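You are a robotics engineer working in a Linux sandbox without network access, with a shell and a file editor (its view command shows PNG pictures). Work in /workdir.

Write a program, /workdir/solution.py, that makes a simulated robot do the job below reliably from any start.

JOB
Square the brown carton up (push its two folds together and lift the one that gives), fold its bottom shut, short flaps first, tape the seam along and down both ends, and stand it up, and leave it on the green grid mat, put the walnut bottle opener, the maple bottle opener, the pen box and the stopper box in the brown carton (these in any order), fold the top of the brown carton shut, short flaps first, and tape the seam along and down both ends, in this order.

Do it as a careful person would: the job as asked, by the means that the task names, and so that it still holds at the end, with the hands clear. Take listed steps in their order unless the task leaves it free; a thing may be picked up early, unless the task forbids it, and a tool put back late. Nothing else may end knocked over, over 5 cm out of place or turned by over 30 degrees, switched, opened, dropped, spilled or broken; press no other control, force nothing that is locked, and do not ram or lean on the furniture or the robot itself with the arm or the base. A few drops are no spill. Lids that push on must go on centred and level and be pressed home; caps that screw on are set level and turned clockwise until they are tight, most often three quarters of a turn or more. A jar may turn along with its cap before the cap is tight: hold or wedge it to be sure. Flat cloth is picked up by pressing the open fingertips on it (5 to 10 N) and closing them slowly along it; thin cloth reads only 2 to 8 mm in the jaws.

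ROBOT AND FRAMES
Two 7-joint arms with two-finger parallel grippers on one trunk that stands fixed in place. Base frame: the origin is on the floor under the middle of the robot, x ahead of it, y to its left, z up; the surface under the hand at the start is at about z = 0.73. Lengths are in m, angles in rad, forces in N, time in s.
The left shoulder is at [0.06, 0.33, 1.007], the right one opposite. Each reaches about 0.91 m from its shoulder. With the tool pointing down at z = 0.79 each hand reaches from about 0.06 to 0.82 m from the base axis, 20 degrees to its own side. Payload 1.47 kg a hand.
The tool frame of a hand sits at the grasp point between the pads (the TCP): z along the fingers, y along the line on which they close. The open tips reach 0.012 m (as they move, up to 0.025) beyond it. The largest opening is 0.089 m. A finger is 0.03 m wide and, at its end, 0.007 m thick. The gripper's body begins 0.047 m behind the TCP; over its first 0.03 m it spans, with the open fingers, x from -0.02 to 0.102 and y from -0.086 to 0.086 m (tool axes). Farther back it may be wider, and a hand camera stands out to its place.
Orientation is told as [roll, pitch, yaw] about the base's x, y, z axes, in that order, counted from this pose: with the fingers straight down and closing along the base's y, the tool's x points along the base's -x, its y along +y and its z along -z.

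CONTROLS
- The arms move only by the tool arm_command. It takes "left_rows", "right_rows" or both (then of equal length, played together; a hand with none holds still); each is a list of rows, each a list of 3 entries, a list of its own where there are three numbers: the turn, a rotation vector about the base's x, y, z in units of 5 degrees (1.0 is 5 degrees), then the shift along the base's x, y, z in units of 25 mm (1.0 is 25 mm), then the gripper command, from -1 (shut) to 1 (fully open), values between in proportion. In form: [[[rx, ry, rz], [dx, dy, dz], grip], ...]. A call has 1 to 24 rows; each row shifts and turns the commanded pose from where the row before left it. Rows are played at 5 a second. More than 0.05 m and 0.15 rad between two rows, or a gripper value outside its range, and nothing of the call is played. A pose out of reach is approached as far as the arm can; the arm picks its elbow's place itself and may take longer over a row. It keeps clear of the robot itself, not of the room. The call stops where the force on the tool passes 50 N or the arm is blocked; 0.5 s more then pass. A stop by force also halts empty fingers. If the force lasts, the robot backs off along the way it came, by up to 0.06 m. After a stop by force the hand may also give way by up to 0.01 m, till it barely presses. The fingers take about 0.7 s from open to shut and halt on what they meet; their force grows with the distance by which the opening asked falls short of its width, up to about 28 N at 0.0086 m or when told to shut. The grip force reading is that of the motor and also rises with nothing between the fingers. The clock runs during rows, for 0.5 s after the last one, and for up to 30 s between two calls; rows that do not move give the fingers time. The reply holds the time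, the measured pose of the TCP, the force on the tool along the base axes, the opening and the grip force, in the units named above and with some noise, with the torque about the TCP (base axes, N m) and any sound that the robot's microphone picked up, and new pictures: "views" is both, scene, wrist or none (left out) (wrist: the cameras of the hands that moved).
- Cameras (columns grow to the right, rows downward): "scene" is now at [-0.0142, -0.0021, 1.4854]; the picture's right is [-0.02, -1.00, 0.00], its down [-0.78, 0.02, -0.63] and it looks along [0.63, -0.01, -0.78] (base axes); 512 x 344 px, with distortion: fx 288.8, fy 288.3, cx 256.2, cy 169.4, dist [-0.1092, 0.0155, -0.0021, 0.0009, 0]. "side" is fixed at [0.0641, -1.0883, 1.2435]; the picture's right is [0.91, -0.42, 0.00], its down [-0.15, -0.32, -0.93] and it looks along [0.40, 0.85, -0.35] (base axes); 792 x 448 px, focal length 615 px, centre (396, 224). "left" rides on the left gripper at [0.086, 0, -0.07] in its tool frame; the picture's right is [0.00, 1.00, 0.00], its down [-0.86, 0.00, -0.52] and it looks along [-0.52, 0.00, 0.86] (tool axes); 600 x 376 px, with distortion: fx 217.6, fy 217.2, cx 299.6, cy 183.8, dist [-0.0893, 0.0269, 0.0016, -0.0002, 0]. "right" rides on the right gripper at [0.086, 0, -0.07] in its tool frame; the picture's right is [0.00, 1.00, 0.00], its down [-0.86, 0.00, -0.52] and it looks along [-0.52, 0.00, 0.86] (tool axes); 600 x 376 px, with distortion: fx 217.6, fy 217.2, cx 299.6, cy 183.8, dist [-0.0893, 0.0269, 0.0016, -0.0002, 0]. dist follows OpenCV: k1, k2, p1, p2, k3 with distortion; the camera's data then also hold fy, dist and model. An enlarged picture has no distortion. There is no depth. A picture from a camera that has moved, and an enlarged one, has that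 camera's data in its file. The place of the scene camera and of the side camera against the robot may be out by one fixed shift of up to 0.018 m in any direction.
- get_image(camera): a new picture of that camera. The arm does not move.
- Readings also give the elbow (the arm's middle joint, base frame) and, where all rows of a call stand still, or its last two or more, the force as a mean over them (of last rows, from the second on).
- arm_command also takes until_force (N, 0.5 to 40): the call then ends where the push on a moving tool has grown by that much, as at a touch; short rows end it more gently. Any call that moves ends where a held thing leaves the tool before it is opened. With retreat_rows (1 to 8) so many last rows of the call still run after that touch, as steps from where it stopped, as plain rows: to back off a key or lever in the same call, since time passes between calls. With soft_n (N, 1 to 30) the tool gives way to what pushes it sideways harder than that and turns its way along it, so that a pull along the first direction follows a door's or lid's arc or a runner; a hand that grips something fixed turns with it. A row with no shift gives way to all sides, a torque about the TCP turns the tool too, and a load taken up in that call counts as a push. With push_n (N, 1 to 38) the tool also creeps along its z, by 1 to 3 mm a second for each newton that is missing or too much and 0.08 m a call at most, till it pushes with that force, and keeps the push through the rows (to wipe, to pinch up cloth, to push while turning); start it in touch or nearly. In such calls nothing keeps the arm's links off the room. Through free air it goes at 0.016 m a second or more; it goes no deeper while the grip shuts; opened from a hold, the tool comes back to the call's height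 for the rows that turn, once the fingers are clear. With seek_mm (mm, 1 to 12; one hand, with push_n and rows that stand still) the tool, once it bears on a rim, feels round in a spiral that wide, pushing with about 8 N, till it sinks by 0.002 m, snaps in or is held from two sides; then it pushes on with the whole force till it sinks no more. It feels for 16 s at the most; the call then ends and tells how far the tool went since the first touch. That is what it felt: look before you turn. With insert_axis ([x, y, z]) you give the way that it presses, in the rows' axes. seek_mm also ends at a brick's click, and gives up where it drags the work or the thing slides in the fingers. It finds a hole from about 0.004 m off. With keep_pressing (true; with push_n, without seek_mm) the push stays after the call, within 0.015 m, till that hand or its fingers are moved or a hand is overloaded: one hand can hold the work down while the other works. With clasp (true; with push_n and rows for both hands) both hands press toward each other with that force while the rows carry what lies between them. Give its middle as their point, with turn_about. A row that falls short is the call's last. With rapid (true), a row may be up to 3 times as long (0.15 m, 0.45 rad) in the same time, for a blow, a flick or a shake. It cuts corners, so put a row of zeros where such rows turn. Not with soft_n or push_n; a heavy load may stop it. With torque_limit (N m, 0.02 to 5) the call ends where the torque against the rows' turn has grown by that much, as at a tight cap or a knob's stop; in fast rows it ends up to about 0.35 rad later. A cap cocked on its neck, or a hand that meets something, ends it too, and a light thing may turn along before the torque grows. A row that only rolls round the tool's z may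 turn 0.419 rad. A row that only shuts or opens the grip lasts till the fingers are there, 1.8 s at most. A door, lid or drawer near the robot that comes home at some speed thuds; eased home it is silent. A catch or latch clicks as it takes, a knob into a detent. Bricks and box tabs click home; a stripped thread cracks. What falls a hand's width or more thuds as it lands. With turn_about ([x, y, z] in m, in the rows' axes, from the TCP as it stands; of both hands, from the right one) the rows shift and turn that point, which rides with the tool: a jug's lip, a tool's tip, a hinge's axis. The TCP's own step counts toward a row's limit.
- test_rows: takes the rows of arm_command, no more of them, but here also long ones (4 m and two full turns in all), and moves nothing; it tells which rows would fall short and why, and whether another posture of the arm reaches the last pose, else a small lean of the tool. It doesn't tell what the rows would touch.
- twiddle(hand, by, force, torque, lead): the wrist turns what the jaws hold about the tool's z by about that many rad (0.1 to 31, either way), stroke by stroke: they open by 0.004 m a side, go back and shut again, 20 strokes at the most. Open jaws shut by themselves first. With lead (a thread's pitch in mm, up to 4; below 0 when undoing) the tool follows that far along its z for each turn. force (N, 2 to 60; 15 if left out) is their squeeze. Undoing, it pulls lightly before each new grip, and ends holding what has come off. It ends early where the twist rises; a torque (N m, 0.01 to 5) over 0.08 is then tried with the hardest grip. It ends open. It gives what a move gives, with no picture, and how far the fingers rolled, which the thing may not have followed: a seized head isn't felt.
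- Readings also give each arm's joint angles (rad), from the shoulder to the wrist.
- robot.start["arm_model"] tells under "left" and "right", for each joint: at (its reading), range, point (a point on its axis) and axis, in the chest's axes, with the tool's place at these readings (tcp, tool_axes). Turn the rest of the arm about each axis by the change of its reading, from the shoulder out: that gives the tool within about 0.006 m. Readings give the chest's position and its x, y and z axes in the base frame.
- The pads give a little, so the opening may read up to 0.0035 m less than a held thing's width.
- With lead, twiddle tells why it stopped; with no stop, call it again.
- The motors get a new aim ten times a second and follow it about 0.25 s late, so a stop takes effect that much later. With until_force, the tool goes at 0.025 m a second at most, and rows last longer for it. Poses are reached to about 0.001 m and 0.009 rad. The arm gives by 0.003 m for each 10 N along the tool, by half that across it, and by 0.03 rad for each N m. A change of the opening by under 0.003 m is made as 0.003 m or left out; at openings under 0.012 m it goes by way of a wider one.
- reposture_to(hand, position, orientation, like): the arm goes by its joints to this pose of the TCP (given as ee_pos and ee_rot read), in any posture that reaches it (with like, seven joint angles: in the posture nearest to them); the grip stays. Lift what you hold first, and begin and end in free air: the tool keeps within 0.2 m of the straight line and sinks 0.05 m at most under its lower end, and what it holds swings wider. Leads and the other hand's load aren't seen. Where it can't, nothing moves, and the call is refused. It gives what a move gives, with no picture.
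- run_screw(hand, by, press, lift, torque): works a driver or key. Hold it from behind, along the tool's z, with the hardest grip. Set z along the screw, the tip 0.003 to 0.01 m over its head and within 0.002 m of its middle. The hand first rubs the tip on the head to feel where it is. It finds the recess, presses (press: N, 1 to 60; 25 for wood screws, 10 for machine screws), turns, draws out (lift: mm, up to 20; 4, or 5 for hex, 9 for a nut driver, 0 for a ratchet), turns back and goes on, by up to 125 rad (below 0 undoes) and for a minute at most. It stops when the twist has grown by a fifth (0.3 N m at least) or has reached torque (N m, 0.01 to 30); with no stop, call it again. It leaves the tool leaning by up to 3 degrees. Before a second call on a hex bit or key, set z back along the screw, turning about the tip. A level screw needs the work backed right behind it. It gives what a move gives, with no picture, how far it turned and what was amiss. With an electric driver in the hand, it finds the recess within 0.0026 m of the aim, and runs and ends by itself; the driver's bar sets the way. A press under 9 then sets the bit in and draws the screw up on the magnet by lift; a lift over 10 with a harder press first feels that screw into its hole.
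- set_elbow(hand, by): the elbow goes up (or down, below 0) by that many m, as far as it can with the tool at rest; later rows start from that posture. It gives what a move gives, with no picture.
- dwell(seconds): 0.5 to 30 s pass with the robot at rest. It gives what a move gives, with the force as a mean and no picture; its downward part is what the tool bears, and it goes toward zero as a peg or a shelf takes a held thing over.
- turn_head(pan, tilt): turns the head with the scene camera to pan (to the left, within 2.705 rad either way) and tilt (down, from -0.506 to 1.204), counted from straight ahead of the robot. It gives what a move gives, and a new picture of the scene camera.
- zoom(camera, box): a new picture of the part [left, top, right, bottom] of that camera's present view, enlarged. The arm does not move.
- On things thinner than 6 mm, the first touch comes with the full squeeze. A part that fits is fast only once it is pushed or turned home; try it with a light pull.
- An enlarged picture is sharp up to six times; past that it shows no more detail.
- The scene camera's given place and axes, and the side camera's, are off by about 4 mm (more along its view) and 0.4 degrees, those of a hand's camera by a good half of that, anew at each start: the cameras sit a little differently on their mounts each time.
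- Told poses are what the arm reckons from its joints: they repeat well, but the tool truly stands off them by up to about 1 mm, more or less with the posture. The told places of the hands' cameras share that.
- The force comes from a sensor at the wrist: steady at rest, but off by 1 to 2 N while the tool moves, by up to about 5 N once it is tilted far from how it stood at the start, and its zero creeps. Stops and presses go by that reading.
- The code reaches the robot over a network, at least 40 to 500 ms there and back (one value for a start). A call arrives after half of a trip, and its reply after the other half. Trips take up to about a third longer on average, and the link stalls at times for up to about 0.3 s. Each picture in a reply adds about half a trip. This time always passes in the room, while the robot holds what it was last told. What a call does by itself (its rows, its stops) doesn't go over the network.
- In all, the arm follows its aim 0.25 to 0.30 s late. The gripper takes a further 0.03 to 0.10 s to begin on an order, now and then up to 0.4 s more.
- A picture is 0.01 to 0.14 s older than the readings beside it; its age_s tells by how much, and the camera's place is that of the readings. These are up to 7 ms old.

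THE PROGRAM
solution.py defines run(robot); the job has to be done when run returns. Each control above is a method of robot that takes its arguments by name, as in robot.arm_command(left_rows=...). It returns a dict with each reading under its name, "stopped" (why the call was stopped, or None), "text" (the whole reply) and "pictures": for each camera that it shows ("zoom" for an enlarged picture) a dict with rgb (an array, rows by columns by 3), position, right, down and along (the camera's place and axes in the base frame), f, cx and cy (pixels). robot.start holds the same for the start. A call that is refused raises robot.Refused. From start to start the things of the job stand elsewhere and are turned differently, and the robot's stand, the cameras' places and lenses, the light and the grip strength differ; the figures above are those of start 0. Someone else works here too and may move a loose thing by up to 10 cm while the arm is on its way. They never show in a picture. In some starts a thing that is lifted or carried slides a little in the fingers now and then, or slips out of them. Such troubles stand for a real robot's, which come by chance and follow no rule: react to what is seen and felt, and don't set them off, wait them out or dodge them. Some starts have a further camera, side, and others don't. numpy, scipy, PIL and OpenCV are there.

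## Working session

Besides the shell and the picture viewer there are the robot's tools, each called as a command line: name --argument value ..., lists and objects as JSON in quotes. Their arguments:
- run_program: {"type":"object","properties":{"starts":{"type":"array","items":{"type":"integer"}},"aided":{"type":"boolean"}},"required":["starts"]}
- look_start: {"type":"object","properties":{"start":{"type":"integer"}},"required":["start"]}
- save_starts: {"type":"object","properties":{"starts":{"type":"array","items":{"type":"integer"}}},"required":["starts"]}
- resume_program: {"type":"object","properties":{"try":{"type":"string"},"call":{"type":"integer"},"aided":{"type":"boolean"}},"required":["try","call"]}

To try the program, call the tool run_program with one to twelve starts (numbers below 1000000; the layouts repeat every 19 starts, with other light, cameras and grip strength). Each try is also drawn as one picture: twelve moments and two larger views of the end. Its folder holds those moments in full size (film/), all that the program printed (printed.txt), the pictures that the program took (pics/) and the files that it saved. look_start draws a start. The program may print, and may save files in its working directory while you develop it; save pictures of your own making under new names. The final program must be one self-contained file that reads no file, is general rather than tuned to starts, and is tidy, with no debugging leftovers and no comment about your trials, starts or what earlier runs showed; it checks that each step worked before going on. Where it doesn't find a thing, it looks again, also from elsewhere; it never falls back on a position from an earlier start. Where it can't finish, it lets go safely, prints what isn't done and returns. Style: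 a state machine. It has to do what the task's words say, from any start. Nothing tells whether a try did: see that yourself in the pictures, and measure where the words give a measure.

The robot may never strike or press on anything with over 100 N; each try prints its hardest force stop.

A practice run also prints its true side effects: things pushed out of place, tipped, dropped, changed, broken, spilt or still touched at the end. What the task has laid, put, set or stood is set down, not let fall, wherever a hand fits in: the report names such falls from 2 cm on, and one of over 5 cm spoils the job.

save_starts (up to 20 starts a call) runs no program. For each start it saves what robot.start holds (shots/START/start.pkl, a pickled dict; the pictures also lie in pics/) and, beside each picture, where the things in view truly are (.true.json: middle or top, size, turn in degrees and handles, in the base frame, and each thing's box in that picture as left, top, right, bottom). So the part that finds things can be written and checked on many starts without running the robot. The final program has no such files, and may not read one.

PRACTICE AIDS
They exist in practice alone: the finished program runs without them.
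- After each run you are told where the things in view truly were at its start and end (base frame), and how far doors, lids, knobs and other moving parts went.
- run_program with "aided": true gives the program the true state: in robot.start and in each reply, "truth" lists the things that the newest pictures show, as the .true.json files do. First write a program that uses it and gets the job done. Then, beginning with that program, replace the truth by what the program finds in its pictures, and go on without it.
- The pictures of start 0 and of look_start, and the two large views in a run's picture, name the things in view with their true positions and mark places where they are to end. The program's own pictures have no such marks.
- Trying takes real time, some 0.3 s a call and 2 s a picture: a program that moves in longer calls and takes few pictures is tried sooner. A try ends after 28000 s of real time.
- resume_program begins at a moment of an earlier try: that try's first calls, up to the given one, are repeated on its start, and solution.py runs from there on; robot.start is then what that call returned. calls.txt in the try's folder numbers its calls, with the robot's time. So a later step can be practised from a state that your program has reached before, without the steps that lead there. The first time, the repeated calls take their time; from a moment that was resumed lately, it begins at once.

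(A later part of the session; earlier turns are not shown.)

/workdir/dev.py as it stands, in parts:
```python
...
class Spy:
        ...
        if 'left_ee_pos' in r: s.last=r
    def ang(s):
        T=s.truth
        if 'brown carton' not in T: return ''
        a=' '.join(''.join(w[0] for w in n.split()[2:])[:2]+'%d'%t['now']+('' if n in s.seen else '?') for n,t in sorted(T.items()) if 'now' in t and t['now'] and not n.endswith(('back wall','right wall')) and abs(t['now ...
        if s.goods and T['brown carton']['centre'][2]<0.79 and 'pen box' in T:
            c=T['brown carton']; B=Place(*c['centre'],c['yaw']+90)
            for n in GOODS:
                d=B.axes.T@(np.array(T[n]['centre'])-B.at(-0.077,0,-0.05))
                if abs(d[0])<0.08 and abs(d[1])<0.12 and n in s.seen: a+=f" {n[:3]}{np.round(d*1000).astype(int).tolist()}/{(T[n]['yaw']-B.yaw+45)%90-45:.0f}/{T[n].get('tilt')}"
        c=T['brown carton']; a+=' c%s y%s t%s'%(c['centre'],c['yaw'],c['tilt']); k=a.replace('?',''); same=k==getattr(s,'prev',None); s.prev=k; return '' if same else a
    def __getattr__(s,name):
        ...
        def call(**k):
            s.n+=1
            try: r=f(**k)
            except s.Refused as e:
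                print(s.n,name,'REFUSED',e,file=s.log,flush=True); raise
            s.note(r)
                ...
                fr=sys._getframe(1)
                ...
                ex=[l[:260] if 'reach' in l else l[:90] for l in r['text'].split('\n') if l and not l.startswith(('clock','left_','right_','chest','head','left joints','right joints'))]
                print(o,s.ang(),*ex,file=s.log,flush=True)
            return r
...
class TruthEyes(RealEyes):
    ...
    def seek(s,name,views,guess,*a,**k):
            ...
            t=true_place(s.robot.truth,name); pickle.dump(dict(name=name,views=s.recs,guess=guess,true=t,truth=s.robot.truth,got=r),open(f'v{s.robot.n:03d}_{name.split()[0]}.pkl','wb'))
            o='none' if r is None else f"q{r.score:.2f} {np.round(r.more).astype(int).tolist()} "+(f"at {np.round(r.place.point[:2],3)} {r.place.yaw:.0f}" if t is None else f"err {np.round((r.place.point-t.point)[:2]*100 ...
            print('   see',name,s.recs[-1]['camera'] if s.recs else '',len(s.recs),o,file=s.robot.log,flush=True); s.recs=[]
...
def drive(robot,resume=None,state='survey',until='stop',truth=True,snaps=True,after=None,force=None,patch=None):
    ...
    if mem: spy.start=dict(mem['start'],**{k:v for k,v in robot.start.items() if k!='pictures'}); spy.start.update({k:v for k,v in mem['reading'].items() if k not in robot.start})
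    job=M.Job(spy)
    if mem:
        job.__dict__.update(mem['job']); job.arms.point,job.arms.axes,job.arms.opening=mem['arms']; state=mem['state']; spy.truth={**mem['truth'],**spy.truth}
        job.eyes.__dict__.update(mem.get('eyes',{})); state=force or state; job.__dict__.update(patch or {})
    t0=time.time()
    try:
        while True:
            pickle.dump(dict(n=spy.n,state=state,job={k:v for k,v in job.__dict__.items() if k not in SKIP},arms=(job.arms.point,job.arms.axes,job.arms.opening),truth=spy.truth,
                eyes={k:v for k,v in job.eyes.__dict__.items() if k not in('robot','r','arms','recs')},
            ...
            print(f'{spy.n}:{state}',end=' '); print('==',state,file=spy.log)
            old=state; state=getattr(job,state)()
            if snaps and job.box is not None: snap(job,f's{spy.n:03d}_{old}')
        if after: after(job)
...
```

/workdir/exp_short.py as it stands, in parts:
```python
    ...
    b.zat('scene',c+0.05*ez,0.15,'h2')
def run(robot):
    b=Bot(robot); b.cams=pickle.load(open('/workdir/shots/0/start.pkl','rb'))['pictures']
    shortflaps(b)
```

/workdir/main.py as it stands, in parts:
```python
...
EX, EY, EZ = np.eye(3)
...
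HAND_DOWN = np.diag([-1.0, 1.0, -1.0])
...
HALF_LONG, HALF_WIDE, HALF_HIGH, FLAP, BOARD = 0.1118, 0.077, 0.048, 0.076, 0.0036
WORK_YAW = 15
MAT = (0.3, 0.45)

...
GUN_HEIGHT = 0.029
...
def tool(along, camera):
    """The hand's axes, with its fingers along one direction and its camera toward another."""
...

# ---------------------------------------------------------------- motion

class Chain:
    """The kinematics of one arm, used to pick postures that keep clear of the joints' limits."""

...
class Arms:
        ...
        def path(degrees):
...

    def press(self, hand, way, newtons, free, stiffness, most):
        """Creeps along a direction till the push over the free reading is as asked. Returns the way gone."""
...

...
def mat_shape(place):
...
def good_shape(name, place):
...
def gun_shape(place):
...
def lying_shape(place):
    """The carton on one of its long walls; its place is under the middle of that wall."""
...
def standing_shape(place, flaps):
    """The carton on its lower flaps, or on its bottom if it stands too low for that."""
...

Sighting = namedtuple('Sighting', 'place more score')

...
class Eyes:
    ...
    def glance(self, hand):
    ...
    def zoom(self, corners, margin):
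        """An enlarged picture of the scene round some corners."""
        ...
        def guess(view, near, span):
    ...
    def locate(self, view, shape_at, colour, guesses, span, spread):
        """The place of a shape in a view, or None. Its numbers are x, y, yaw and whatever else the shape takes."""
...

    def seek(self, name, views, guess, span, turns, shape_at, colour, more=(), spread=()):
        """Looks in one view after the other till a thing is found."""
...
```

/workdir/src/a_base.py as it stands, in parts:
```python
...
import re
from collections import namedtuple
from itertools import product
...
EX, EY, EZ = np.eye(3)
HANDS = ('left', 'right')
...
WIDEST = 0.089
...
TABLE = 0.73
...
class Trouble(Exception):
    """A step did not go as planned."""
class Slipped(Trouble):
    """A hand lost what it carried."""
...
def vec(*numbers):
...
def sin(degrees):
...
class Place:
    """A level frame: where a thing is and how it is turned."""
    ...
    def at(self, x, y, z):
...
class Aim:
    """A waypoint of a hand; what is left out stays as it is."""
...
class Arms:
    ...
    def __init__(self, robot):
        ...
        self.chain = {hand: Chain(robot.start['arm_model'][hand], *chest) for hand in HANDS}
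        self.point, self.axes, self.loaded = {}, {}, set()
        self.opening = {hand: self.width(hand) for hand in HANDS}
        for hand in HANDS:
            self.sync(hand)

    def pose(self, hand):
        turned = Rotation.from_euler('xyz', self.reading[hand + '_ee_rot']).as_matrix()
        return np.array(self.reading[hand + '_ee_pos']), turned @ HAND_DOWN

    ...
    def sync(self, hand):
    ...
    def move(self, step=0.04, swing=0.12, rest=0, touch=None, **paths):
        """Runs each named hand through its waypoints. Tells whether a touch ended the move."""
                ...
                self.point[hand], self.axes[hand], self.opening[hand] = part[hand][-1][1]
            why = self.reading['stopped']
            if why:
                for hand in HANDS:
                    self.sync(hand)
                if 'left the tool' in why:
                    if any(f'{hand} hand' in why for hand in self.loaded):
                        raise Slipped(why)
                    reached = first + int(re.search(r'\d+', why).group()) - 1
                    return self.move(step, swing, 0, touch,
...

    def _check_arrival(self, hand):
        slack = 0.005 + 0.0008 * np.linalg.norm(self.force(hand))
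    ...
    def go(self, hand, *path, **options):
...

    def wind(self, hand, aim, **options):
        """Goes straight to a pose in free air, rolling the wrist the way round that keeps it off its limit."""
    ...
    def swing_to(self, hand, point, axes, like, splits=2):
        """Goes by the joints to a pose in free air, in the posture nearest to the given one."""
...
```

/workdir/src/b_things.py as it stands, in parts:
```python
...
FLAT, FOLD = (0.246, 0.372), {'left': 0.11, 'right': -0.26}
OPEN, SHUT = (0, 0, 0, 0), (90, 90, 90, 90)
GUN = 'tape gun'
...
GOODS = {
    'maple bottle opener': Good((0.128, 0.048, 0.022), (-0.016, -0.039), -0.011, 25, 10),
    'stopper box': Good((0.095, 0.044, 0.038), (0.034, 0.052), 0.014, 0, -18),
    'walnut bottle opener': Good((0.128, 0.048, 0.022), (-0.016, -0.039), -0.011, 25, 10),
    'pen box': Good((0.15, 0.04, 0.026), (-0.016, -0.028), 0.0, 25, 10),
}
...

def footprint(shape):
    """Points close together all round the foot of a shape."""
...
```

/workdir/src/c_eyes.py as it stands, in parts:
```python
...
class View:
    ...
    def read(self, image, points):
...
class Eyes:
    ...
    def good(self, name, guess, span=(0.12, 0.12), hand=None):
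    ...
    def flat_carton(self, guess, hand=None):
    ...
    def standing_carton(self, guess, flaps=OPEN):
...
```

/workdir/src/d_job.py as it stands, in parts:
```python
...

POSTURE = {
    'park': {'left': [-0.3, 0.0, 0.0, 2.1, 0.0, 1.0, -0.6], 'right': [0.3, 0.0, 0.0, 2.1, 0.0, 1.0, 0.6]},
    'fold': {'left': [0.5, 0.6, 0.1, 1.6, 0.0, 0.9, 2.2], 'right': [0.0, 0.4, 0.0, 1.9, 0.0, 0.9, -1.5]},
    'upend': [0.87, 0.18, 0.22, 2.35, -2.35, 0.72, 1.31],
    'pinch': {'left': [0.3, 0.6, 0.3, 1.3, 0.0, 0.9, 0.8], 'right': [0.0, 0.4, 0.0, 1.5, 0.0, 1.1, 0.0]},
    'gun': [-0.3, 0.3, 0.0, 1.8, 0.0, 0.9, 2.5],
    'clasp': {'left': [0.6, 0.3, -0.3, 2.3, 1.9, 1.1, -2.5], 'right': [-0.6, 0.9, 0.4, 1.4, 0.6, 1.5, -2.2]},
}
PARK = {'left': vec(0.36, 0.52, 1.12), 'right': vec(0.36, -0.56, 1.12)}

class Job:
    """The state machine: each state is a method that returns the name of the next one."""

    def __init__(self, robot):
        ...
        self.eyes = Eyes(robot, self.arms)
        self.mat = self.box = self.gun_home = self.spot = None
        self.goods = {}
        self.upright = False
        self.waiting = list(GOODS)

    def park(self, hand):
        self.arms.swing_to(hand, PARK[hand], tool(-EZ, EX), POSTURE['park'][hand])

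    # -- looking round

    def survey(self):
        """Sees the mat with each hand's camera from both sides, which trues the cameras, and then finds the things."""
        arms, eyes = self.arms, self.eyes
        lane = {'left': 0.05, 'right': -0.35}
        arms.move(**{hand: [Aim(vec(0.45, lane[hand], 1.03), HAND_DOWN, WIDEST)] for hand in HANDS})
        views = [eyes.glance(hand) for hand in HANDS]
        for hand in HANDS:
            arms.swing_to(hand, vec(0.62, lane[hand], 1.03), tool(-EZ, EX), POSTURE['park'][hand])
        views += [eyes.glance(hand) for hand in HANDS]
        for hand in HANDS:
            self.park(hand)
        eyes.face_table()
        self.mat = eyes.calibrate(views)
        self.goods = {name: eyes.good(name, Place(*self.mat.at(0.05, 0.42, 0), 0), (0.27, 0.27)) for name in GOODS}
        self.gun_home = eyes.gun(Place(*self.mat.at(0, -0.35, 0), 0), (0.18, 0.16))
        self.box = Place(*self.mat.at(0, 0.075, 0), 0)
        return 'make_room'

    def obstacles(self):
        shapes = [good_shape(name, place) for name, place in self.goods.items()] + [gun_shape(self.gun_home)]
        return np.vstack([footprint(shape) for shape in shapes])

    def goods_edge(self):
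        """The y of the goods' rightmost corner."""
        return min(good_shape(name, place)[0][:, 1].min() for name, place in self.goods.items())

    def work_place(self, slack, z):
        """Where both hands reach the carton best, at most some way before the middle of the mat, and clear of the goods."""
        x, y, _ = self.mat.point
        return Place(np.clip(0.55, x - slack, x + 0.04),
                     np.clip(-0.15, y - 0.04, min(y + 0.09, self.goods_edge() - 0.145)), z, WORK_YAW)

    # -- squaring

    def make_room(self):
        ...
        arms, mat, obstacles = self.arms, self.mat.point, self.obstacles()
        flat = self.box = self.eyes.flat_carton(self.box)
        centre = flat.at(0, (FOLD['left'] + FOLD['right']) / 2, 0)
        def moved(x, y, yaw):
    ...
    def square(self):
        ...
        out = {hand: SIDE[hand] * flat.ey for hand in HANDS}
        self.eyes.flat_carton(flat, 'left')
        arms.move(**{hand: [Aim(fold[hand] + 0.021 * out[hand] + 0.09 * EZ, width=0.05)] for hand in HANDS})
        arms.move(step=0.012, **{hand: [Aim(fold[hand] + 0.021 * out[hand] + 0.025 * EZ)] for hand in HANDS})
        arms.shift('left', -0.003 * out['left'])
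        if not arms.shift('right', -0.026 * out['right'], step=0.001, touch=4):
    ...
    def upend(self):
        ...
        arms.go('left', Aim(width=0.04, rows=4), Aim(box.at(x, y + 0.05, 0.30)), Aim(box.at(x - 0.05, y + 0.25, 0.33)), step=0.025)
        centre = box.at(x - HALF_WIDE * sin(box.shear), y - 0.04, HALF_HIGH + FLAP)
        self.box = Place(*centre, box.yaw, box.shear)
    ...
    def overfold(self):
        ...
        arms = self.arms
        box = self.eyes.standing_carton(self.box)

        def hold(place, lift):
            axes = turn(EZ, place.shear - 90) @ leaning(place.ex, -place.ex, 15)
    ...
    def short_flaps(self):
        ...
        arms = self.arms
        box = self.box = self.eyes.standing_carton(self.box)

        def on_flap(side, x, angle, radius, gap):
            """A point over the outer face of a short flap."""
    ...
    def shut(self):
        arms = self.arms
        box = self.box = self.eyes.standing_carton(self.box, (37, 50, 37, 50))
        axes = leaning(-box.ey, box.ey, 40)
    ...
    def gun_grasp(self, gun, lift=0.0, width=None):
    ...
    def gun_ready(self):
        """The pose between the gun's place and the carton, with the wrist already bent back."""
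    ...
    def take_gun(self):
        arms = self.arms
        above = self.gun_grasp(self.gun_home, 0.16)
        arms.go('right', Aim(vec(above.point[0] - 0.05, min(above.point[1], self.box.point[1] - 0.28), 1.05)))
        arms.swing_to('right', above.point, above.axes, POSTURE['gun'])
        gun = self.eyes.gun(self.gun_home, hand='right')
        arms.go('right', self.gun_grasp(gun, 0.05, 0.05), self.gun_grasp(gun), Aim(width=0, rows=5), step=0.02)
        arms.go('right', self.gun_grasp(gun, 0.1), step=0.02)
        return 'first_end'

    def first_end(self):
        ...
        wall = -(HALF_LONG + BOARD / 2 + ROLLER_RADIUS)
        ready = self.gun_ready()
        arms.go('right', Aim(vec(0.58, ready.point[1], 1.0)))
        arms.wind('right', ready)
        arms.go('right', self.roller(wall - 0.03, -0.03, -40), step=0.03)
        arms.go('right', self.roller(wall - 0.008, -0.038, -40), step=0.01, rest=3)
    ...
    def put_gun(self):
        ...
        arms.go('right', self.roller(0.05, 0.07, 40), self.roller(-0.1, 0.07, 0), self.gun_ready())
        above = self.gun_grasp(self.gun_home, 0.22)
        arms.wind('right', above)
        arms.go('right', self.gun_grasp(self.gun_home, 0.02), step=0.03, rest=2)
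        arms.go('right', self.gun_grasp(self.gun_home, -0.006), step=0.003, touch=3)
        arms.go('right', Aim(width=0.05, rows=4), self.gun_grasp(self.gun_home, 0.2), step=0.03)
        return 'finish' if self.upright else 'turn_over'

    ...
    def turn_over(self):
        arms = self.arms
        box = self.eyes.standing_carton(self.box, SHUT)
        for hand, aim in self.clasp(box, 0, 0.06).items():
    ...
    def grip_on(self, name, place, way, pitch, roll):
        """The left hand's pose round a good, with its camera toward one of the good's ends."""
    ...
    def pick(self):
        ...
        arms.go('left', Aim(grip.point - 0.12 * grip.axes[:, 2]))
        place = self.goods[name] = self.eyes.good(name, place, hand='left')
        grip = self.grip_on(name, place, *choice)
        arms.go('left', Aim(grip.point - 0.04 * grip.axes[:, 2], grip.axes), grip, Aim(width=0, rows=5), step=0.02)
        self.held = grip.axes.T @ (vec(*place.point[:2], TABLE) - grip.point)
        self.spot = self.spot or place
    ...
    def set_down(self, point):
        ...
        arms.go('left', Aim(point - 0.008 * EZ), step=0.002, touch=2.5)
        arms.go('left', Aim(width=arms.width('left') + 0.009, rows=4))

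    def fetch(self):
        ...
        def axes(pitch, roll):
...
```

```bash
cd /workdir && python3 - <<'E'
import re
p='src/a_base.py'; s=open(p).read()
s=s.replace("from collections import namedtuple","from collections import Counter, namedtuple")
s=s.replace("""        self.sync(hand)
        if self.reading['stopped']:
            raise Trouble(f"a change of posture was stopped: {self.reading['stopped']}")
""","""        self.sync(hand)
        self.check_loads()
        if self.reading['stopped']:
            raise Trouble(f"a change of posture was stopped: {self.reading['stopped']}")
""")
s=s.replace("""            why = self.reading['stopped']
            if why:
                for hand in HANDS:
                    self.sync(hand)
                if 'left the tool' in why:
                    if any(f'{hand} hand' in why for hand in self.loaded):
                        raise Slipped(why)
                    reached""","""            why = self.reading['stopped']
            if why:
                for hand in HANDS:
                    self.sync(hand)
            self.check_loads()
            if why:
                if 'left the tool' in why:
                    reached""")
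s=s.replace("""    def _check_arrival(self, hand):""","""    def check_loads(self):
        for hand, (name, width) in list(self.loads.items()):
            if self.width(hand) < width / 2:
                del self.loads[hand]
                raise Slipped(f'the {name} slipped out of the {hand} hand')

    def _check_arrival(self, hand):""")
s=s.replace("self.point, self.axes, self.loaded = {}, {}, set()","self.point, self.axes, self.loads = {}, {}, {}")
s=s.replace("""    def wind(self, hand, aim, **options):""","""    def grasp(self, hand, name, least, most):
        \"\"\"Shuts the fingers on a thing of a known width, which from then on is watched for slipping out.\"\"\"
        self.go(hand, Aim(width=0, rows=5))
        if not least < self.width(hand) < most:
            raise Trouble(f'the {hand} hand did not get hold of the {name}')
        self.loads[hand] = name, self.width(hand)

    def release(self, hand, width):
        self.loads.pop(hand, None)
        self.go(hand, Aim(width=width, rows=4))

    def approach(self, newtons=6, **paths):
        \"\"\"A slow move on which nothing ought to be met.\"\"\"
        if self.move(step=0.005, swing=0.05, touch=newtons, **paths):
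            raise Trouble('a hand met something on its way')

    def wind(self, hand, aim, **options):""")
open(p,'w').write(s)

p='src/d_job.py'; s=open(p).read()
def rep(a,b,n=1):
    global s
    assert s.count(a)>=1,a
    s=s.replace(a,b)
rep("""    'gun': [-0.3, 0.3, 0.0, 1.8, 0.0, 0.9, 2.5],
""","""    'gun': [-0.3, 0.3, 0.0, 1.8, 0.0, 0.9, 2.5],
    'tape': [-0.4, 0.26, -0.08, 2.35, 0.0, -1.03, 0.75],
""")
rep("""

class Job:""","""
# Where the job goes on after trouble in a state, and how often.
FALLBACK = {'survey': 'survey', 'make_room': 'review', 'square': 'review', 'upend': 'review', 'overfold': 'review',
            'short_flaps': 'review_flaps', 'long_flaps': 'review_flaps', 'shut': 'review_flaps',
            'take_gun': 'review_gun', 'pick': 'review_goods', 'fetch': 'review_goods', 'stow': 'review_goods'}
RETRIES = 3


class Job:""")
rep("""        self.waiting = list(GOODS)

""","""        self.waiting = list(GOODS)
        self.failures = Counter()

    def step(self, state):
        try:
            return getattr(self, state)()
        except Trouble as trouble:
            print(f'{state}: {trouble}')
            where = state, self.upright, len(self.waiting)
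            self.failures[where] += 1
            return FALLBACK.get(state, 'stop') if self.failures[where] <= RETRIES else 'stop'

    def back_off(self, *hands):
        \"\"\"Opens the hands a little, draws them straight back and parks them.\"\"\"
        arms = self.arms
        for hand in hands:
            arms.loads.pop(hand, None)
            arms.sync(hand)
        arms.move(**{hand: [Aim(width=min(arms.width(hand) + 0.02, WIDEST), rows=4)] for hand in hands})
        low = [hand for hand in hands if arms.point[hand][2] < 1.04]
        if low:
            back = {hand: arms.point[hand] - 0.04 * arms.axes[hand][:, 2] for hand in low}
            arms.move(step=0.02, **{hand: [Aim(back[hand]), Aim(vec(*back[hand][:2], max(1.04, back[hand][2])))] for hand in low})
        for hand in hands:
            self.park(hand)

    def review(self):
        \"\"\"Sees how far the carton has been opened and stood up.\"\"\"
        self.back_off(*HANDS)
        self.box = self.eyes.any_carton(self.mat)
        if self.box.point[2] > TABLE:
            return 'overfold'
        return 'upend' if self.box.shear > 30 else 'make_room'

    def review_flaps(self):
        self.back_off(*HANDS)
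        self.box = self.eyes.standing_carton(self.box, OPEN, HALF_SHUT, (0, 50, 0, 50))
        return 'shut' if min(self.eyes.flaps) > 22 else 'short_flaps'

    def review_gun(self):
        self.back_off('right')
        self.gun = self.eyes.gun(self.gun_home, (0.2, 0.2))
        return 'take_gun'

    def review_goods(self):
        self.back_off('left')
        self.find_goods()
        return 'pick'

    def find_goods(self):
        self.goods = {name: self.eyes.good(name, Place(*self.mat.at(0.05, 0.4, 0), 0), (0.27, 0.3)) for name in self.waiting}

""")
rep("""        self.goods = {name: eyes.good(name, Place(*self.mat.at(0.05, 0.42, 0), 0), (0.27, 0.27)) for name in GOODS}
        self.gun_home = eyes""","""        self.find_goods()
        self.gun = self.gun_home = eyes""")
rep("self.mat = self.box = self.gun_home = self.spot = None","self.mat = self.box = self.gun = self.gun_home = self.spot = None")
# square
rep("""        self.eyes.flat_carton(flat, 'left')
        arms.move(**{hand: [Aim(fold[hand] + 0.021 * out[hand] + 0.09 * EZ, width=0.05)] for hand in HANDS})
        arms.move(step=0.012, **{hand: [Aim(fold[hand] + 0.021 * out[hand] + 0.025 * EZ)] for hand in HANDS})
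""","""        if apart(flat, self.eyes.flat_carton(flat, 'left')) > 0.012:
            raise Trouble('the flat carton has been moved')
        arms.move(**{hand: [Aim(fold[hand] + 0.021 * out[hand] + 0.08 * EZ, width=0.05)] for hand in HANDS})
        arms.approach(**{hand: [Aim(fold[hand] + 0.021 * out[hand] + 0.025 * EZ)] for hand in HANDS})
""")
# gun
rep("""        above = self.gun_grasp(self.gun_home, 0.16)
        arms.go('right', Aim(vec(above.point[0] - 0.05, min(above.point[1], self.box.point[1] - 0.28), 1.05)))
        arms.swing_to('right', above.point, above.axes, POSTURE['gun'])
        gun = self.eyes.gun(self.gun_home, hand='right')
        arms.go('right', self.gun_grasp(gun, 0.05, 0.05), self.gun_grasp(gun), Aim(width=0, rows=5), step=0.02)
        arms.go('right', self.gun_grasp(gun, 0.1), step=0.02)
""","""        above = self.gun_grasp(self.gun, 0.16)
        arms.go('right', Aim(vec(above.point[0] - 0.05, min(above.point[1], self.box.point[1] - 0.28), 1.05)))
        arms.swing_to('right', above.point, above.axes, POSTURE['gun'])
        gun = self.eyes.gun(self.gun, hand='right')
        arms.go('right', self.gun_grasp(gun, 0.12, 0.05), self.gun_grasp(gun, 0.06), step=0.02)
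        arms.approach(right=[self.gun_grasp(gun)])
        arms.grasp('right', GUN, 0.018, 0.028)
        arms.go('right', self.gun_grasp(gun, 0.1), step=0.02)
        ready = self.gun_ready()
        arms.go('right', Aim(vec(0.58, ready.point[1], 1.0)))
        arms.swing_to('right', ready.point, ready.axes, POSTURE['tape'])
""")
rep("""        ready = self.gun_ready()
        arms.go('right', Aim(vec(0.58, ready.point[1], 1.0)))
        arms.wind('right', ready)
""","")
rep("""        above = self.gun_grasp(self.gun_home, 0.22)
        arms.wind('right', above)
""","""        above = self.gun_grasp(self.gun_home, 0.22)
        arms.swing_to('right', above.point, above.axes, POSTURE['gun'])
""")
rep("""        arms.go('right', Aim(width=0.05, rows=4), self.gun_grasp(self.gun_home, 0.2), step=0.03)
""","""        arms.release('right', 0.05)
        arms.go('right', self.gun_grasp(self.gun_home, 0.2), step=0.03)
        self.gun = self.gun_home
""")
rep("self.eyes.standing_carton(self.box, (37, 50, 37, 50))","self.eyes.standing_carton(self.box, HALF_SHUT)")
# pick
rep("""        place = self.goods[name] = self.eyes.good(name, place, hand='left')
        grip = self.grip_on(name, place, *choice)
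        arms.go('left', Aim(grip.point - 0.04 * grip.axes[:, 2], grip.axes), grip, Aim(width=0, rows=5), step=0.02)
""","""        seen = self.eyes.good(name, place, hand='left')
        if apart(seen, place) > 0.02:
            raise Trouble(f'the {name} has been moved')
        place = self.goods[name] = Place(*seen.point, place.yaw + (seen.yaw - place.yaw + 90) % 180 - 90)
        grip = self.grip_on(name, place, *choice)
        arms.go('left', Aim(grip.point - 0.06 * grip.axes[:, 2], grip.axes), step=0.02)
        arms.approach(left=[grip])
        arms.grasp('left', name, GOODS[name].size[2] - 0.004, GOODS[name].size[1] + 0.004)
""")
rep("""        arms.go('left', Aim(width=arms.width('left') + 0.009, rows=4))
""","""        arms.release('left', arms.width('left') + 0.009)
""")
s=s.rstrip('\n')+'''


def run(robot):
    job, state = Job(robot), 'survey'
    while state != 'stop':
        state = job.step(state)
'''
open(p,'w').write(s)

p='src/b_things.py'; s=open(p).read()
rep("OPEN, SHUT = (0, 0, 0, 0), (90, 90, 90, 90)","OPEN, HALF_SHUT, SHUT = (0, 0, 0, 0), (35, 52, 35, 52), (90, 90, 90, 90)")
rep("""def footprint(shape):""","""def apart(first, second):
    \"\"\"How far two places of a thing are apart, a turn counted by the way that its ends go; the ends are alike.\"\"\"
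    return np.linalg.norm((first.point - second.point)[:2]) + 0.08 * abs(sin(first.yaw - second.yaw))


def footprint(shape):""")
open(p,'w').write(s)
E
grep -n "def standing_carton" -A12 src/c_eyes.py
```

```text
264:    def standing_carton(self, guess, flaps=OPEN):
265-        def shape_at(place, shear, *angles):
266-            return standing_shape(Place(*place.point[:2], guess.point[2], place.yaw, shear), angles)
267-
268-        views = self.views(standing_shape(guess, flaps), 0.03, None)
269-        place, more, _ = self.seek('standing carton', views, guess, (0.12, 0.12), range(-24, 25, 4), shape_at, 'carton',
270-                                   [guess.shear, *flaps], [1 + abs(90 - guess.shear) / 3, 6, 6, 6, 6])
271-        self.flaps = more[1:]
272-        return Place(*place.point[:2], guess.point[2], place.yaw, more[0])
```

```bash
cd /workdir && python3 - <<'E'
p='src/c_eyes.py'; s=open(p).read()
i=s.index("    def seek(self")
s=s[:i]+'''    def views(self, shape, margin, camera):
        """Views of a shape, one after the other: from one camera, or from 'any' when the hands are free."""
        if camera in HANDS:
            yield from (self.glance(camera) for _ in range(2))
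            return
        corners = np.vstack(shape)
        yield from (self.zoom(corners, wider) for wider in (margin, margin + 0.1))
        if camera == 'any':
            hand = 'left' if corners[:, 1].mean() > -0.3 else 'right'
            self.arms.swing_to(hand, LOOKOUT[hand], HAND_DOWN, POSTURE['lookout'][hand])
            view = self.glance(hand)
            self.arms.park(hand)
            yield view

    def seek(self, name, views, guess, span, turns, shape_at, colour, forms=((),), spread=()):
        """Looks in one view after the other till a thing is found, in the one of its forms that fits best."""
        for view in views:
            sightings = [self.locate(view, shape_at, colour, [vec(*guess.point[:2], guess.yaw + by, *form) for by in turns],
                                     span, (8, *spread)) for form in forms]
            best = max(filter(None, sightings), key=lambda sighting: sighting.score, default=None)
            if best and best.score > 0.55:
                return best
        raise Trouble(f'the {name} was not found')

    def good(self, name, guess, span=(0.12, 0.12), camera='scene'):
        turns = range(0, 360, 9) if 'opener' in name else range(-90, 90, 6)
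        views = self.views(good_shape(name, guess), max(span) - 0.03, camera)
        return self.seek(name, views, guess, span, turns, lambda place: good_shape(name, place), name).place

    def gun(self, guess, span=(0.12, 0.12), camera='scene'):
        views = self.views(gun_shape(guess), max(span) - 0.06, camera)
        place = self.seek(GUN, views, guess, span, range(-60, 61, 5), gun_shape, GUN).place
        return Place(*place.point[:2], TABLE + GUN_HEIGHT, place.yaw)

    def flat_carton(self, guess, camera='scene'):
        def shape_at(place):
            return lying_shape(Place(*place.point, place.yaw, 2))

        views = self.views(shape_at(guess), 0.08, camera)
        return self.seek('flat carton', views, guess, (0.16, 0.16), range(-45, 46, 3), shape_at, 'carton').place

    def lying_carton(self, guess):
        def shape_at(place, shear):
            return lying_shape(Place(*place.point, place.yaw, shear))

        views = self.views(lying_shape(guess), 0.04, 'scene')
        place, form, _ = self.seek('opened carton', views, guess, (0.12, 0.12), range(-24, 25, 4), shape_at, 'carton',
                                   [[guess.shear]], [15])
        return Place(*place.point, place.yaw, form[0])

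    def any_carton(self, guess):
        """The unfolded carton, whether it lies or stands on its flaps."""
        def shape_at(place, shear, stands):
            if stands > 0.5:
                return standing_shape(Place(*place.point[:2], ON_FLAPS, place.yaw, shear), OPEN)
            return lying_shape(Place(*place.point, place.yaw, max(shear, 1)))

        forms = [(2, 0), (30, 0), (60, 0), (90, 0), (60, 1), (90, 1)]
        place, (shear, stands), _ = self.seek('carton', self.views(mat_shape(guess), 0.08, 'any'), guess, (0.2, 0.25),
                                              range(-48, 49, 6), shape_at, 'carton', forms, [15, 0.001])
        return Place(*place.point[:2], ON_FLAPS if stands > 0.5 else TABLE, place.yaw, shear)

    def standing_carton(self, guess, *flaps, camera='scene'):
        """The standing carton, and the angles of its upper flaps, which are about like one of the given sets."""
        def shape_at(place, shear, *angles):
            return standing_shape(Place(*place.point[:2], guess.point[2], place.yaw, shear), angles)

        views = self.views(standing_shape(guess, flaps[0]), 0.03, camera)
        place, form, _ = self.seek('standing carton', views, guess, (0.12, 0.12), range(-24, 25, 4), shape_at, 'carton',
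                                   [(guess.shear, *angles) for angles in flaps], [3 + abs(90 - guess.shear) / 3, 8, 8, 8, 8])
        return Place(*place.point[:2], guess.point[2], place.yaw, form[0]), form[1:]
'''
s=s.replace("namedtuple('Sighting', 'place more score')","namedtuple('Sighting', 'place form score')")
open(p,'w').write(s)

def rep(a,b,n=1):
    global s
    assert s.count(a)>=1,a
    s=s.replace(a,b)
p='src/d_job.py'; s=open(p).read()
i,j=s.index('POSTURE = {'),s.index('# Where the job goes on')
post=s[i:j]; s=s[:i]+s[j:]
rep("""    def park(self, hand):
        self.arms.swing_to(hand, PARK[hand], tool(-EZ, EX), POSTURE['park'][hand])

""","")
rep("""        for hand in hands:
            self.park(hand)""","        arms.park(*hands)")
rep("""        for hand in HANDS:
            self.park(hand)
        return 'stop'""","""        self.arms.park(*HANDS)
        return 'stop'""")
rep("""        for hand in HANDS:
            self.park(hand)""","        arms.park(*HANDS)")
rep("self.park(","arms.park(")
rep("self.box = self.eyes.standing_carton(self.box, OPEN, HALF_SHUT, (0, 50, 0, 50))\n        return 'shut' if min(self.eyes.flaps) > 22 else 'short_flaps'",
    "self.box, flaps = self.eyes.standing_carton(self.box, OPEN, (0, 50, 0, 50), HALF_SHUT, camera='any')\n        return 'shut' if min(flaps) > 22 else 'short_flaps'")
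rep("self.eyes.gun(self.gun_home, (0.2, 0.2))","self.eyes.gun(self.gun_home, (0.2, 0.2), 'any')")
rep("(0.27, 0.3)) for name","(0.27, 0.3), 'any') for name")
rep("(0.18, 0.16))","(0.2, 0.16), 'any')")
rep("flat = self.box = self.eyes.flat_carton(self.box)","flat = self.box = self.eyes.flat_carton(self.box, 'any')")
rep("hand='right')","camera='right')"); rep("hand='left')","camera='left')")
rep("""        box = self.eyes.standing_carton(self.box)

        def hold(place, lift):""","""        box, _ = self.eyes.standing_carton(self.box, OPEN)

        def hold(place, lift):""")
rep("""        box = self.box = self.eyes.standing_carton(self.box)

        def on_flap""","""        box = self.see_carton(OPEN)

        def on_flap""")
rep("box = self.box = self.eyes.standing_carton(self.box, HALF_SHUT)","box = self.see_carton(HALF_SHUT)")
rep("box = self.eyes.standing_carton(self.box, SHUT)","box = self.see_carton(SHUT)")
rep("box = self.box = self.eyes.standing_carton(self.box)","box = self.see_carton(OPEN)")
rep("""    def find_goods(self):""","""    def see_carton(self, flaps):
        \"\"\"Finds the standing carton anew, and checks that it is square and that its upper flaps are about as expected.\"\"\"
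        box, seen = self.eyes.standing_carton(self.box, flaps)
        self.box = Place(*box.point, box.yaw)
        if abs(box.shear - 90) > 8 or np.abs(seen - flaps).max() > 25:
            raise Trouble('the carton is not folded as it should be')
        return self.box

    def find_goods(self):""")
rep("centre = box.at(x - HALF_WIDE * sin(box.shear), y - 0.04, HALF_HIGH + FLAP)","centre = box.at(x - HALF_WIDE * sin(box.shear), y - 0.04, ON_FLAPS - TABLE)")
open(p,'w').write(s)

p='src/a_base.py'; s=open(p).read()
post=post.replace("    'fold':","    'lookout': {'left': [0.5, 0.0, -0.2, 1.9, 0.0, 1.2, -2.6], 'right': [-0.3, 0.1, 0.0, 1.8, 0.0, 1.3, 2.7]},\n    'fold':")
post=post.rstrip('\n')+"\nLOOKOUT = {'left': vec(0.45, 0.05, 1.06), 'right': vec(0.48, -0.52, 1.06)}\n"
rep("""# ---------------------------------------------------------------- motion

""","""# ---------------------------------------------------------------- motion

# Joint angles about which the arms work.
"""+post+"\n\n")
rep("    def press(self, hand, way","""    def park(self, *hands):
        for hand in hands:
            self.swing_to(hand, PARK[hand], tool(-EZ, EX), POSTURE['park'][hand])

    def press(self, hand, way""")
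rep("WORK_YAW = 15\n","ON_FLAPS = TABLE + FLAP + HALF_HIGH\nWORK_YAW = 15\n")
open(p,'w').write(s)

p='dev.py'; s=open(p).read()
rep("np.round(r.more)","np.round(r.form)")
rep("old=state; state=getattr(job,state)()","old=state; state=job.step(state)")
rep("    t0=time.time()\n","    t0=time.time(); M.print=lambda *a:(print('!!',*a),print('!!',*a,file=spy.log))\n")
rep("job.arms.point,job.arms.axes,job.arms.opening=mem['arms'];","job.arms.point,job.arms.axes,job.arms.opening,job.arms.loads=mem['arms'];")
rep("arms=(job.arms.point,job.arms.axes,job.arms.opening)","arms=(job.arms.point,job.arms.axes,job.arms.opening,job.arms.loads)")
rep("""    def ang(s):""","""    def moved(s):
        \"\"\"loose things that changed place, and the place of held things in the hand\"\"\"
        o=''; s.at=getattr(s,'at',{}); job=getattr(s,'job',None)
        for n in(*GOODS,'red tape gun','green grid mat'):
            if n not in s.seen: continue
            t=s.truth[n]; p=np.array(t.get('centre',t.get('top'))); hand=None
            for h,(name,_) in (job.arms.loads.items() if job else()):
                if name in n: hand=h
            if hand:
                R=Rotation.from_euler('xyz',s.last[hand+'_ee_rot']).as_matrix()@HAND_DOWN; p=R.T@(p-s.last[hand+'_ee_pos'])
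            k=(hand,p,t['yaw']); old=s.at.get(n)
            if old is None or old[0]!=hand or np.linalg.norm(old[1]-p)>(0.003 if hand else 0.005) or (not hand and abs((old[2]-k[2]+90)%180-90)>4):
                s.at[n]=k
                if old: o+=f" [{n.split()[-2] if 'gun' in n else n[:3]} {'in' if hand else 'at'} {np.round(p*1000).astype(int).tolist()}{'' if hand else ' y%.0f t%s'%(t['yaw'],t.get('tilt'))}]"
        return o
    def ang(s):""")
rep("print(o,s.ang(),*ex","print(o,s.ang()+s.moved(),*ex")
rep("    job=M.Job(spy)\n","    job=spy.job=M.Job(spy)\n")
rep("if snaps and job.box is not None:","if (snaps or job.failures.total()>nf) and job.box is not None:")
rep("old=state; state=job.step(state)","old=state; nf=job.failures.total(); state=job.step(state)")
open(p,'w').write(s)
E
python3 tools/build.py; cat > solution.py <<'E'
import sys; sys.path.insert(0,'/workdir')
from dev import *
def run(robot):
    drive(robot,snaps=False)
E
python3 -c "import dev" && python3 -m pyflakes main.py 2>/dev/null; cat tools/rv.py
```

```text
"""re-run the finders on saved looks: rv.py files"""
import sys; sys.path.insert(0,'/workdir/tools')
from vv import *
def rerun(f):
    d=pickle.load(open(f,'rb')); e=M.Eyes(None,None); V=[mk(r) for r in d['views']]; n=d['name']; g=d['guess']; t=d['true']; got=[]
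    e.views=lambda *a:[(lambda v=v:v) for v in V]; loc=e.locate
    def locate(*a):
        r=loc(*a); got.append(r); return r
    e.locate=locate; t0=time.time(); first=int(f.split('/')[-1][1:4])<20
    try:
        if n in GOODS: e.good(n,g,(.27,.27) if first else (.12,.12))
        elif n==GUN: e.gun(g,(.18,.16) if first else (.12,.12))
        elif n=='flat carton': e.flat_carton(g)
        elif n=='opened carton': e.lying_carton(g)
        else:
            fl=flaps_of(d['truth'],g.point[2]<0.8); e.standing_carton(g,SHUT if min(fl)>70 else (37,50,37,50) if max(fl)>25 else OPEN)
    except Trouble: pass
    r=got[-1]; o='none' if r is None else f"q{r.score:.2f} {np.round(r.more).astype(int).tolist()} "+(f"at {np.round(r.place.point[:2],3)} {r.place.yaw:.0f}" if t is None else f"err {np.round((r.place.point-t.point)[:2]*1000,1)} {(r.place.yaw-t.yaw+90)%180-90:.1f} sh{t.shear:.0f}")
    print(f[5:-4],V[0].camera[0],o,f'{time.time()-t0:.1f}s')
if __name__=='__main__':
    for f in sys.argv[1:]: rerun(f)
```

run_program --starts '[26,29]' --aided true

```text
start 26: the program ran to its end; ended at 2 s after 1 calls; force stops 0; side effects: none; picture: runs/047_start26/film.png
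truly, at the start (base frame, m): brown carton middle [0.656, -0.108, 0.732], turned -74.0 degrees; green grid mat top [0.638, -0.11, 0.73], turned -90.0 degrees; walnut bottle opener middle [0.553, 0.14, 0.741], turned -100.0 degrees; brown carton inside top [0.616, -0.119, 0.808], turned -74.0 degrees; maple bottle opener middle [0.493, 0.262, 0.741], turned -4.0 degrees; pen box middle [0.696, 0.325, 0.743], turned -122.0 degrees; stopper box middle [0.732, 0.174, 0.749], turned -133.0 degrees; brown carton left bottom flap middle [0.567, -0.097, 0.738], turned to 0.0 degrees (shut 90.0, open 0.0); brown carton front bottom flap middle [0.573, -0.132, 0.732], turned to 0.0 degrees (shut 90.0, open 0.0); brown carton left wall middle [0.646, -0.074, 0.738], turned to 2.0 degrees (shut 90.0, open 0.0); brown carton back bottom flap middle [0.615, -0.276, 0.741], turned to 0.0 degrees (shut 90.0, open 0.0); brown carton right bottom flap middle [0.629, -0.308, 0.734], turned to -0.0 degrees (shut 90.0, open 0.0); brown carton back wall middle [0.698, -0.251, 0.741], turned to 178.0 degrees (shut 90.0, open 0.0); brown carton left top flap middle [0.726, -0.051, 0.738], turned to 0.0 degrees (shut 90.0, open 0.0); brown carton front top flap middle [0.739, -0.083, 0.732], turned to 0.0 degrees (shut 90.0, open 0.0)
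truly, at the end (base frame, m): brown carton middle [0.656, -0.108, 0.732], turned -74.0 degrees; green grid mat top [0.638, -0.11, 0.73], turned -90.0 degrees; walnut bottle opener middle [0.553, 0.14, 0.741], turned -100.0 degrees; brown carton inside top [0.616, -0.119, 0.808], turned -74.0 degrees; maple bottle opener middle [0.493, 0.262, 0.741], turned -4.0 degrees; pen box middle [0.696, 0.325, 0.743], turned -122.0 degrees; stopper box middle [0.732, 0.174, 0.749], turned -133.0 degrees; brown carton back bottom flap middle [0.615, -0.276, 0.741], turned to 0.0 degrees (shut 90.0, open 0.0); brown carton left bottom flap middle [0.567, -0.097, 0.738], turned to 0.0 degrees (shut 90.0, open 0.0); brown carton right bottom flap middle [0.629, -0.308, 0.734], turned to -0.0 degrees (shut 90.0, open 0.0); red tape gun middle [0.651, -0.436, 0.759], turned -17.0 degrees; brown carton front bottom flap middle [0.573, -0.132, 0.732], turned to 0.0 degrees (shut 90.0, open 0.0); brown carton left wall middle [0.646, -0.074, 0.738], turned to 2.0 degrees (shut 90.0, open 0.0); brown carton back wall middle [0.698, -0.251, 0.741], turned to 178.0 degrees (shut 90.0, open 0.0); brown carton left top flap middle [0.726, -0.051, 0.738], turned to 0.0 degrees (shut 90.0, open 0.0); brown carton front top flap middle [0.739, -0.083, 0.732], turned to 0.0 degrees (shut 90.0, open 0.0)
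truly, parts that move: brown carton left bottom flap turns from 90 (shut) to 0 (open) degrees: 0 at the start, 0 to 0 on the way, 0 at the end; brown carton front bottom flap turns from 90 (shut) to 0 (open) degrees: 0 at the start, 0 to 0 on the way, 0 at the end; brown carton left wall turns from 90 (shut) to 0 (open) degrees: 2 at the start, 2 to 2 on the way, 2 at the end; brown carton back bottom flap turns from 90 (shut) to 0 (open) degrees: 0 at the start, 0 to 0 on the way, 0 at the end; brown carton right bottom flap turns from 90 (shut) to 0 (open) degrees: -0 at the start, -0 to -0 on the way, -0 at the end; brown carton back wall turns from 90 (shut) to 0 (open) degrees: 178 at the start, 178 to 178 on the way, 178 at the end; brown carton left top flap turns from 90 (shut) to 0 (open) degrees: 0 at the start, 0 to 0 on the way, 0 at the end; brown carton front top flap turns from 90 (shut) to 0 (open) degrees: 0 at the start, 0 to 0 on the way, 0 at the end
0:survey Traceback (most recent call last):
  File "/workdir/dev.py", line 117, in drive
    old=state; nf=job.failures.total(); state=job.step(state)
                                              ~~~~~~~~^^^^^^^
  File "/workdir/main.py", line 796, in step
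    return getattr(self, state)()
           ~~~~~~~~~~~~~~~~~~~~^^
  File "/workdir/main.py", line 856, in survey
    arms.move(**{hand: [Aim(vec(0.45, lane[hand], 1.03), HAND_DOWN, WIDEST)] for hand in HANDS})
    ~~~~~~~~~^^^^^^^^^^^^^^^^^^^^^^^^^^^^^^^^^^^^^^^^^^^^^^^^^^^^^^^^^^^^^^^^^^^^^^^^^^^^^^^^^^^
  File "/workdir/main.py", line 252, in move
    self.reading = self.robot.arm_command(
                   ~~~~~~~~~~~~~~~~~~~~~~^
        **{hand + '_rows': [row for row, _ in part[hand]] for hand in part}, **options)
        ^^^^^^^^^^^^^^^^^^^^^^^^^^^^^^^^^^^^^^^^^^^^^^^^^^^^^^^^^^^^^^^^^^^^^^^^^^^^^^^
  File "/workdir/dev.py", line 63, in call
    print(o,s.ang()+s.moved(),*ex,file=s.log,flush=True)
                    ~~~~~~~^^
  File "/workdir/dev.py", line 27, in moved
    k=(hand,p,t['yaw']); old=s.at.get(n)
                             ^^^^^^^^
AttributeError: 'function' object has no attribute 'get'
real 1

start 29: the program ran to its end; ended at 3 s after 1 calls; force stops 0; side effects: none; picture: runs/047_start29/film.png
truly, at the start (base frame, m): brown carton middle [0.488, 0.015, 0.732], turned -90.0 degrees; green grid mat top [0.488, -0.06, 0.73], turned -90.0 degrees; walnut bottle opener middle [0.431, 0.193, 0.741], turned 74.0 degrees; brown carton inside top [0.446, 0.015, 0.808], turned -90.0 degrees; maple bottle opener middle [0.408, 0.33, 0.741], turned 25.0 degrees; pen box middle [0.553, 0.255, 0.743], turned -180.0 degrees; stopper box middle [0.658, 0.238, 0.749], turned -25.0 degrees; brown carton back wall middle [0.488, -0.135, 0.741], turned to 178.0 degrees (shut 90.0, open 0.0); brown carton back top flap middle [0.574, -0.135, 0.741], turned to 0.0 degrees (shut 90.0, open 0.0); brown carton front top flap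 middle [0.574, 0.015, 0.732], turned to 0.0 degrees (shut 90.0, open 0.0); brown carton left wall middle [0.488, 0.05, 0.738], turned to 2.0 degrees (shut 90.0, open 0.0); brown carton left top flap middle [0.57, 0.05, 0.738], turned to 0.0 degrees (shut 90.0, open 0.0); brown carton back bottom flap middle [0.402, -0.135, 0.741], turned to 0.0 degrees (shut 90.0, open 0.0); brown carton front bottom flap middle [0.402, 0.015, 0.732], turned to 0.0 degrees (shut 90.0, open 0.0); brown carton left bottom flap middle [0.406, 0.05, 0.738], turned to 0.0 degrees (shut 90.0, open 0.0); carton leaflet middle [0.837, -0.08, 0.863], turned -90.0 degrees
truly, at the end (base frame, m): brown carton middle [0.488, 0.015, 0.732], turned -90.0 degrees; green grid mat top [0.488, -0.06, 0.73], turned -90.0 degrees; walnut bottle opener middle [0.431, 0.193, 0.741], turned 74.0 degrees; brown carton inside top [0.446, 0.015, 0.808], turned -90.0 degrees; maple bottle opener middle [0.408, 0.33, 0.741], turned 25.0 degrees; pen box middle [0.553, 0.255, 0.743], turned -180.0 degrees; stopper box middle [0.658, 0.238, 0.749], turned -25.0 degrees; red tape gun middle [0.512, -0.373, 0.759], turned 5.0 degrees; brown carton left wall middle [0.488, 0.05, 0.738], turned to 2.0 degrees (shut 90.0, open 0.0); brown carton left bottom flap middle [0.406, 0.05, 0.738], turned to 0.0 degrees (shut 90.0, open 0.0); brown carton front bottom flap middle [0.402, 0.015, 0.732], turned to 0.0 degrees (shut 90.0, open 0.0); brown carton left top flap middle [0.57, 0.05, 0.738], turned to 0.0 degrees (shut 90.0, open 0.0); brown carton front top flap middle [0.574, 0.015, 0.732], turned to 0.0 degrees (shut 90.0, open 0.0); brown carton back wall middle [0.488, -0.135, 0.741], turned to 178.0 degrees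 (shut 90.0, open 0.0); brown carton back bottom flap middle [0.402, -0.135, 0.741], turned to 0.0 degrees (shut 90.0, open 0.0); brown carton right wall middle [0.488, -0.17, 0.734], turned to 2.0 degrees (shut 90.0, open 0.0)
truly, parts that move: brown carton back wall turns from 90 (shut) to 0 (open) degrees: 178 at the start, 178 to 178 on the way, 178 at the end; brown carton back top flap turns from 90 (shut) to 0 (open) degrees: 0 at the start, 0 to 0 on the way, 0 at the end; brown carton front top flap turns from 90 (shut) to 0 (open) degrees: 0 at the start, 0 to 0 on the way, 0 at the end; brown carton left wall turns from 90 (shut) to 0 (open) degrees: 2 at the start, 2 to 2 on the way, 2 at the end; brown carton left top flap turns from 90 (shut) to 0 (open) degrees: 0 at the start, 0 to 0 on the way, 0 at the end; brown carton back bottom flap turns from 90 (shut) to 0 (open) degrees: 0 at the start, 0 to 0 on the way, 0 at the end; brown carton front bottom flap turns from 90 (shut) to 0 (open) degrees: 0 at the start, 0 to 0 on the way, 0 at the end; brown carton left bottom flap turns from 90 (shut) to 0 (open) degrees: 0 at the start, 0 to 0 on the way, 0 at the end
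0:survey Traceback (most recent call last):
  File "/workdir/dev.py", line 117, in drive
    old=state; nf=job.failures.total(); state=job.step(state)
                                              ~~~~~~~~^^^^^^^
  File "/workdir/main.py", line 796, in step
    return getattr(self, state)()
           ~~~~~~~~~~~~~~~~~~~~^^
  File "/workdir/main.py", line 856, in survey
    arms.move(**{hand: [Aim(vec(0.45, lane[hand], 1.03), HAND_DOWN, WIDEST)] for hand in HANDS})
    ~~~~~~~~~^^^^^^^^^^^^^^^^^^^^^^^^^^^^^^^^^^^^^^^^^^^^^^^^^^^^^^^^^^^^^^^^^^^^^^^^^^^^^^^^^^^
  File "/workdir/main.py", line 252, in move
    self.reading = self.robot.arm_command(
                   ~~~~~~~~~~~~~~~~~~~~~~^
        **{hand + '_rows': [row for row, _ in part[hand]] for hand in part}, **options)
        ^^^^^^^^^^^^^^^^^^^^^^^^^^^^^^^^^^^^^^^^^^^^^^^^^^^^^^^^^^^^^^^^^^^^^^^^^^^^^^^
  File "/workdir/dev.py", line 63, in call
    print(o,s.ang()+s.moved(),*ex,file=s.log,flush=True)
                    ~~~~~~~^^
  File "/workdir/dev.py", line 27, in moved
    k=(hand,p,t['yaw']); old=s.at.get(n)
                             ^^^^^^^^
AttributeError: 'function' object has no attribute 'get'
real 2
```

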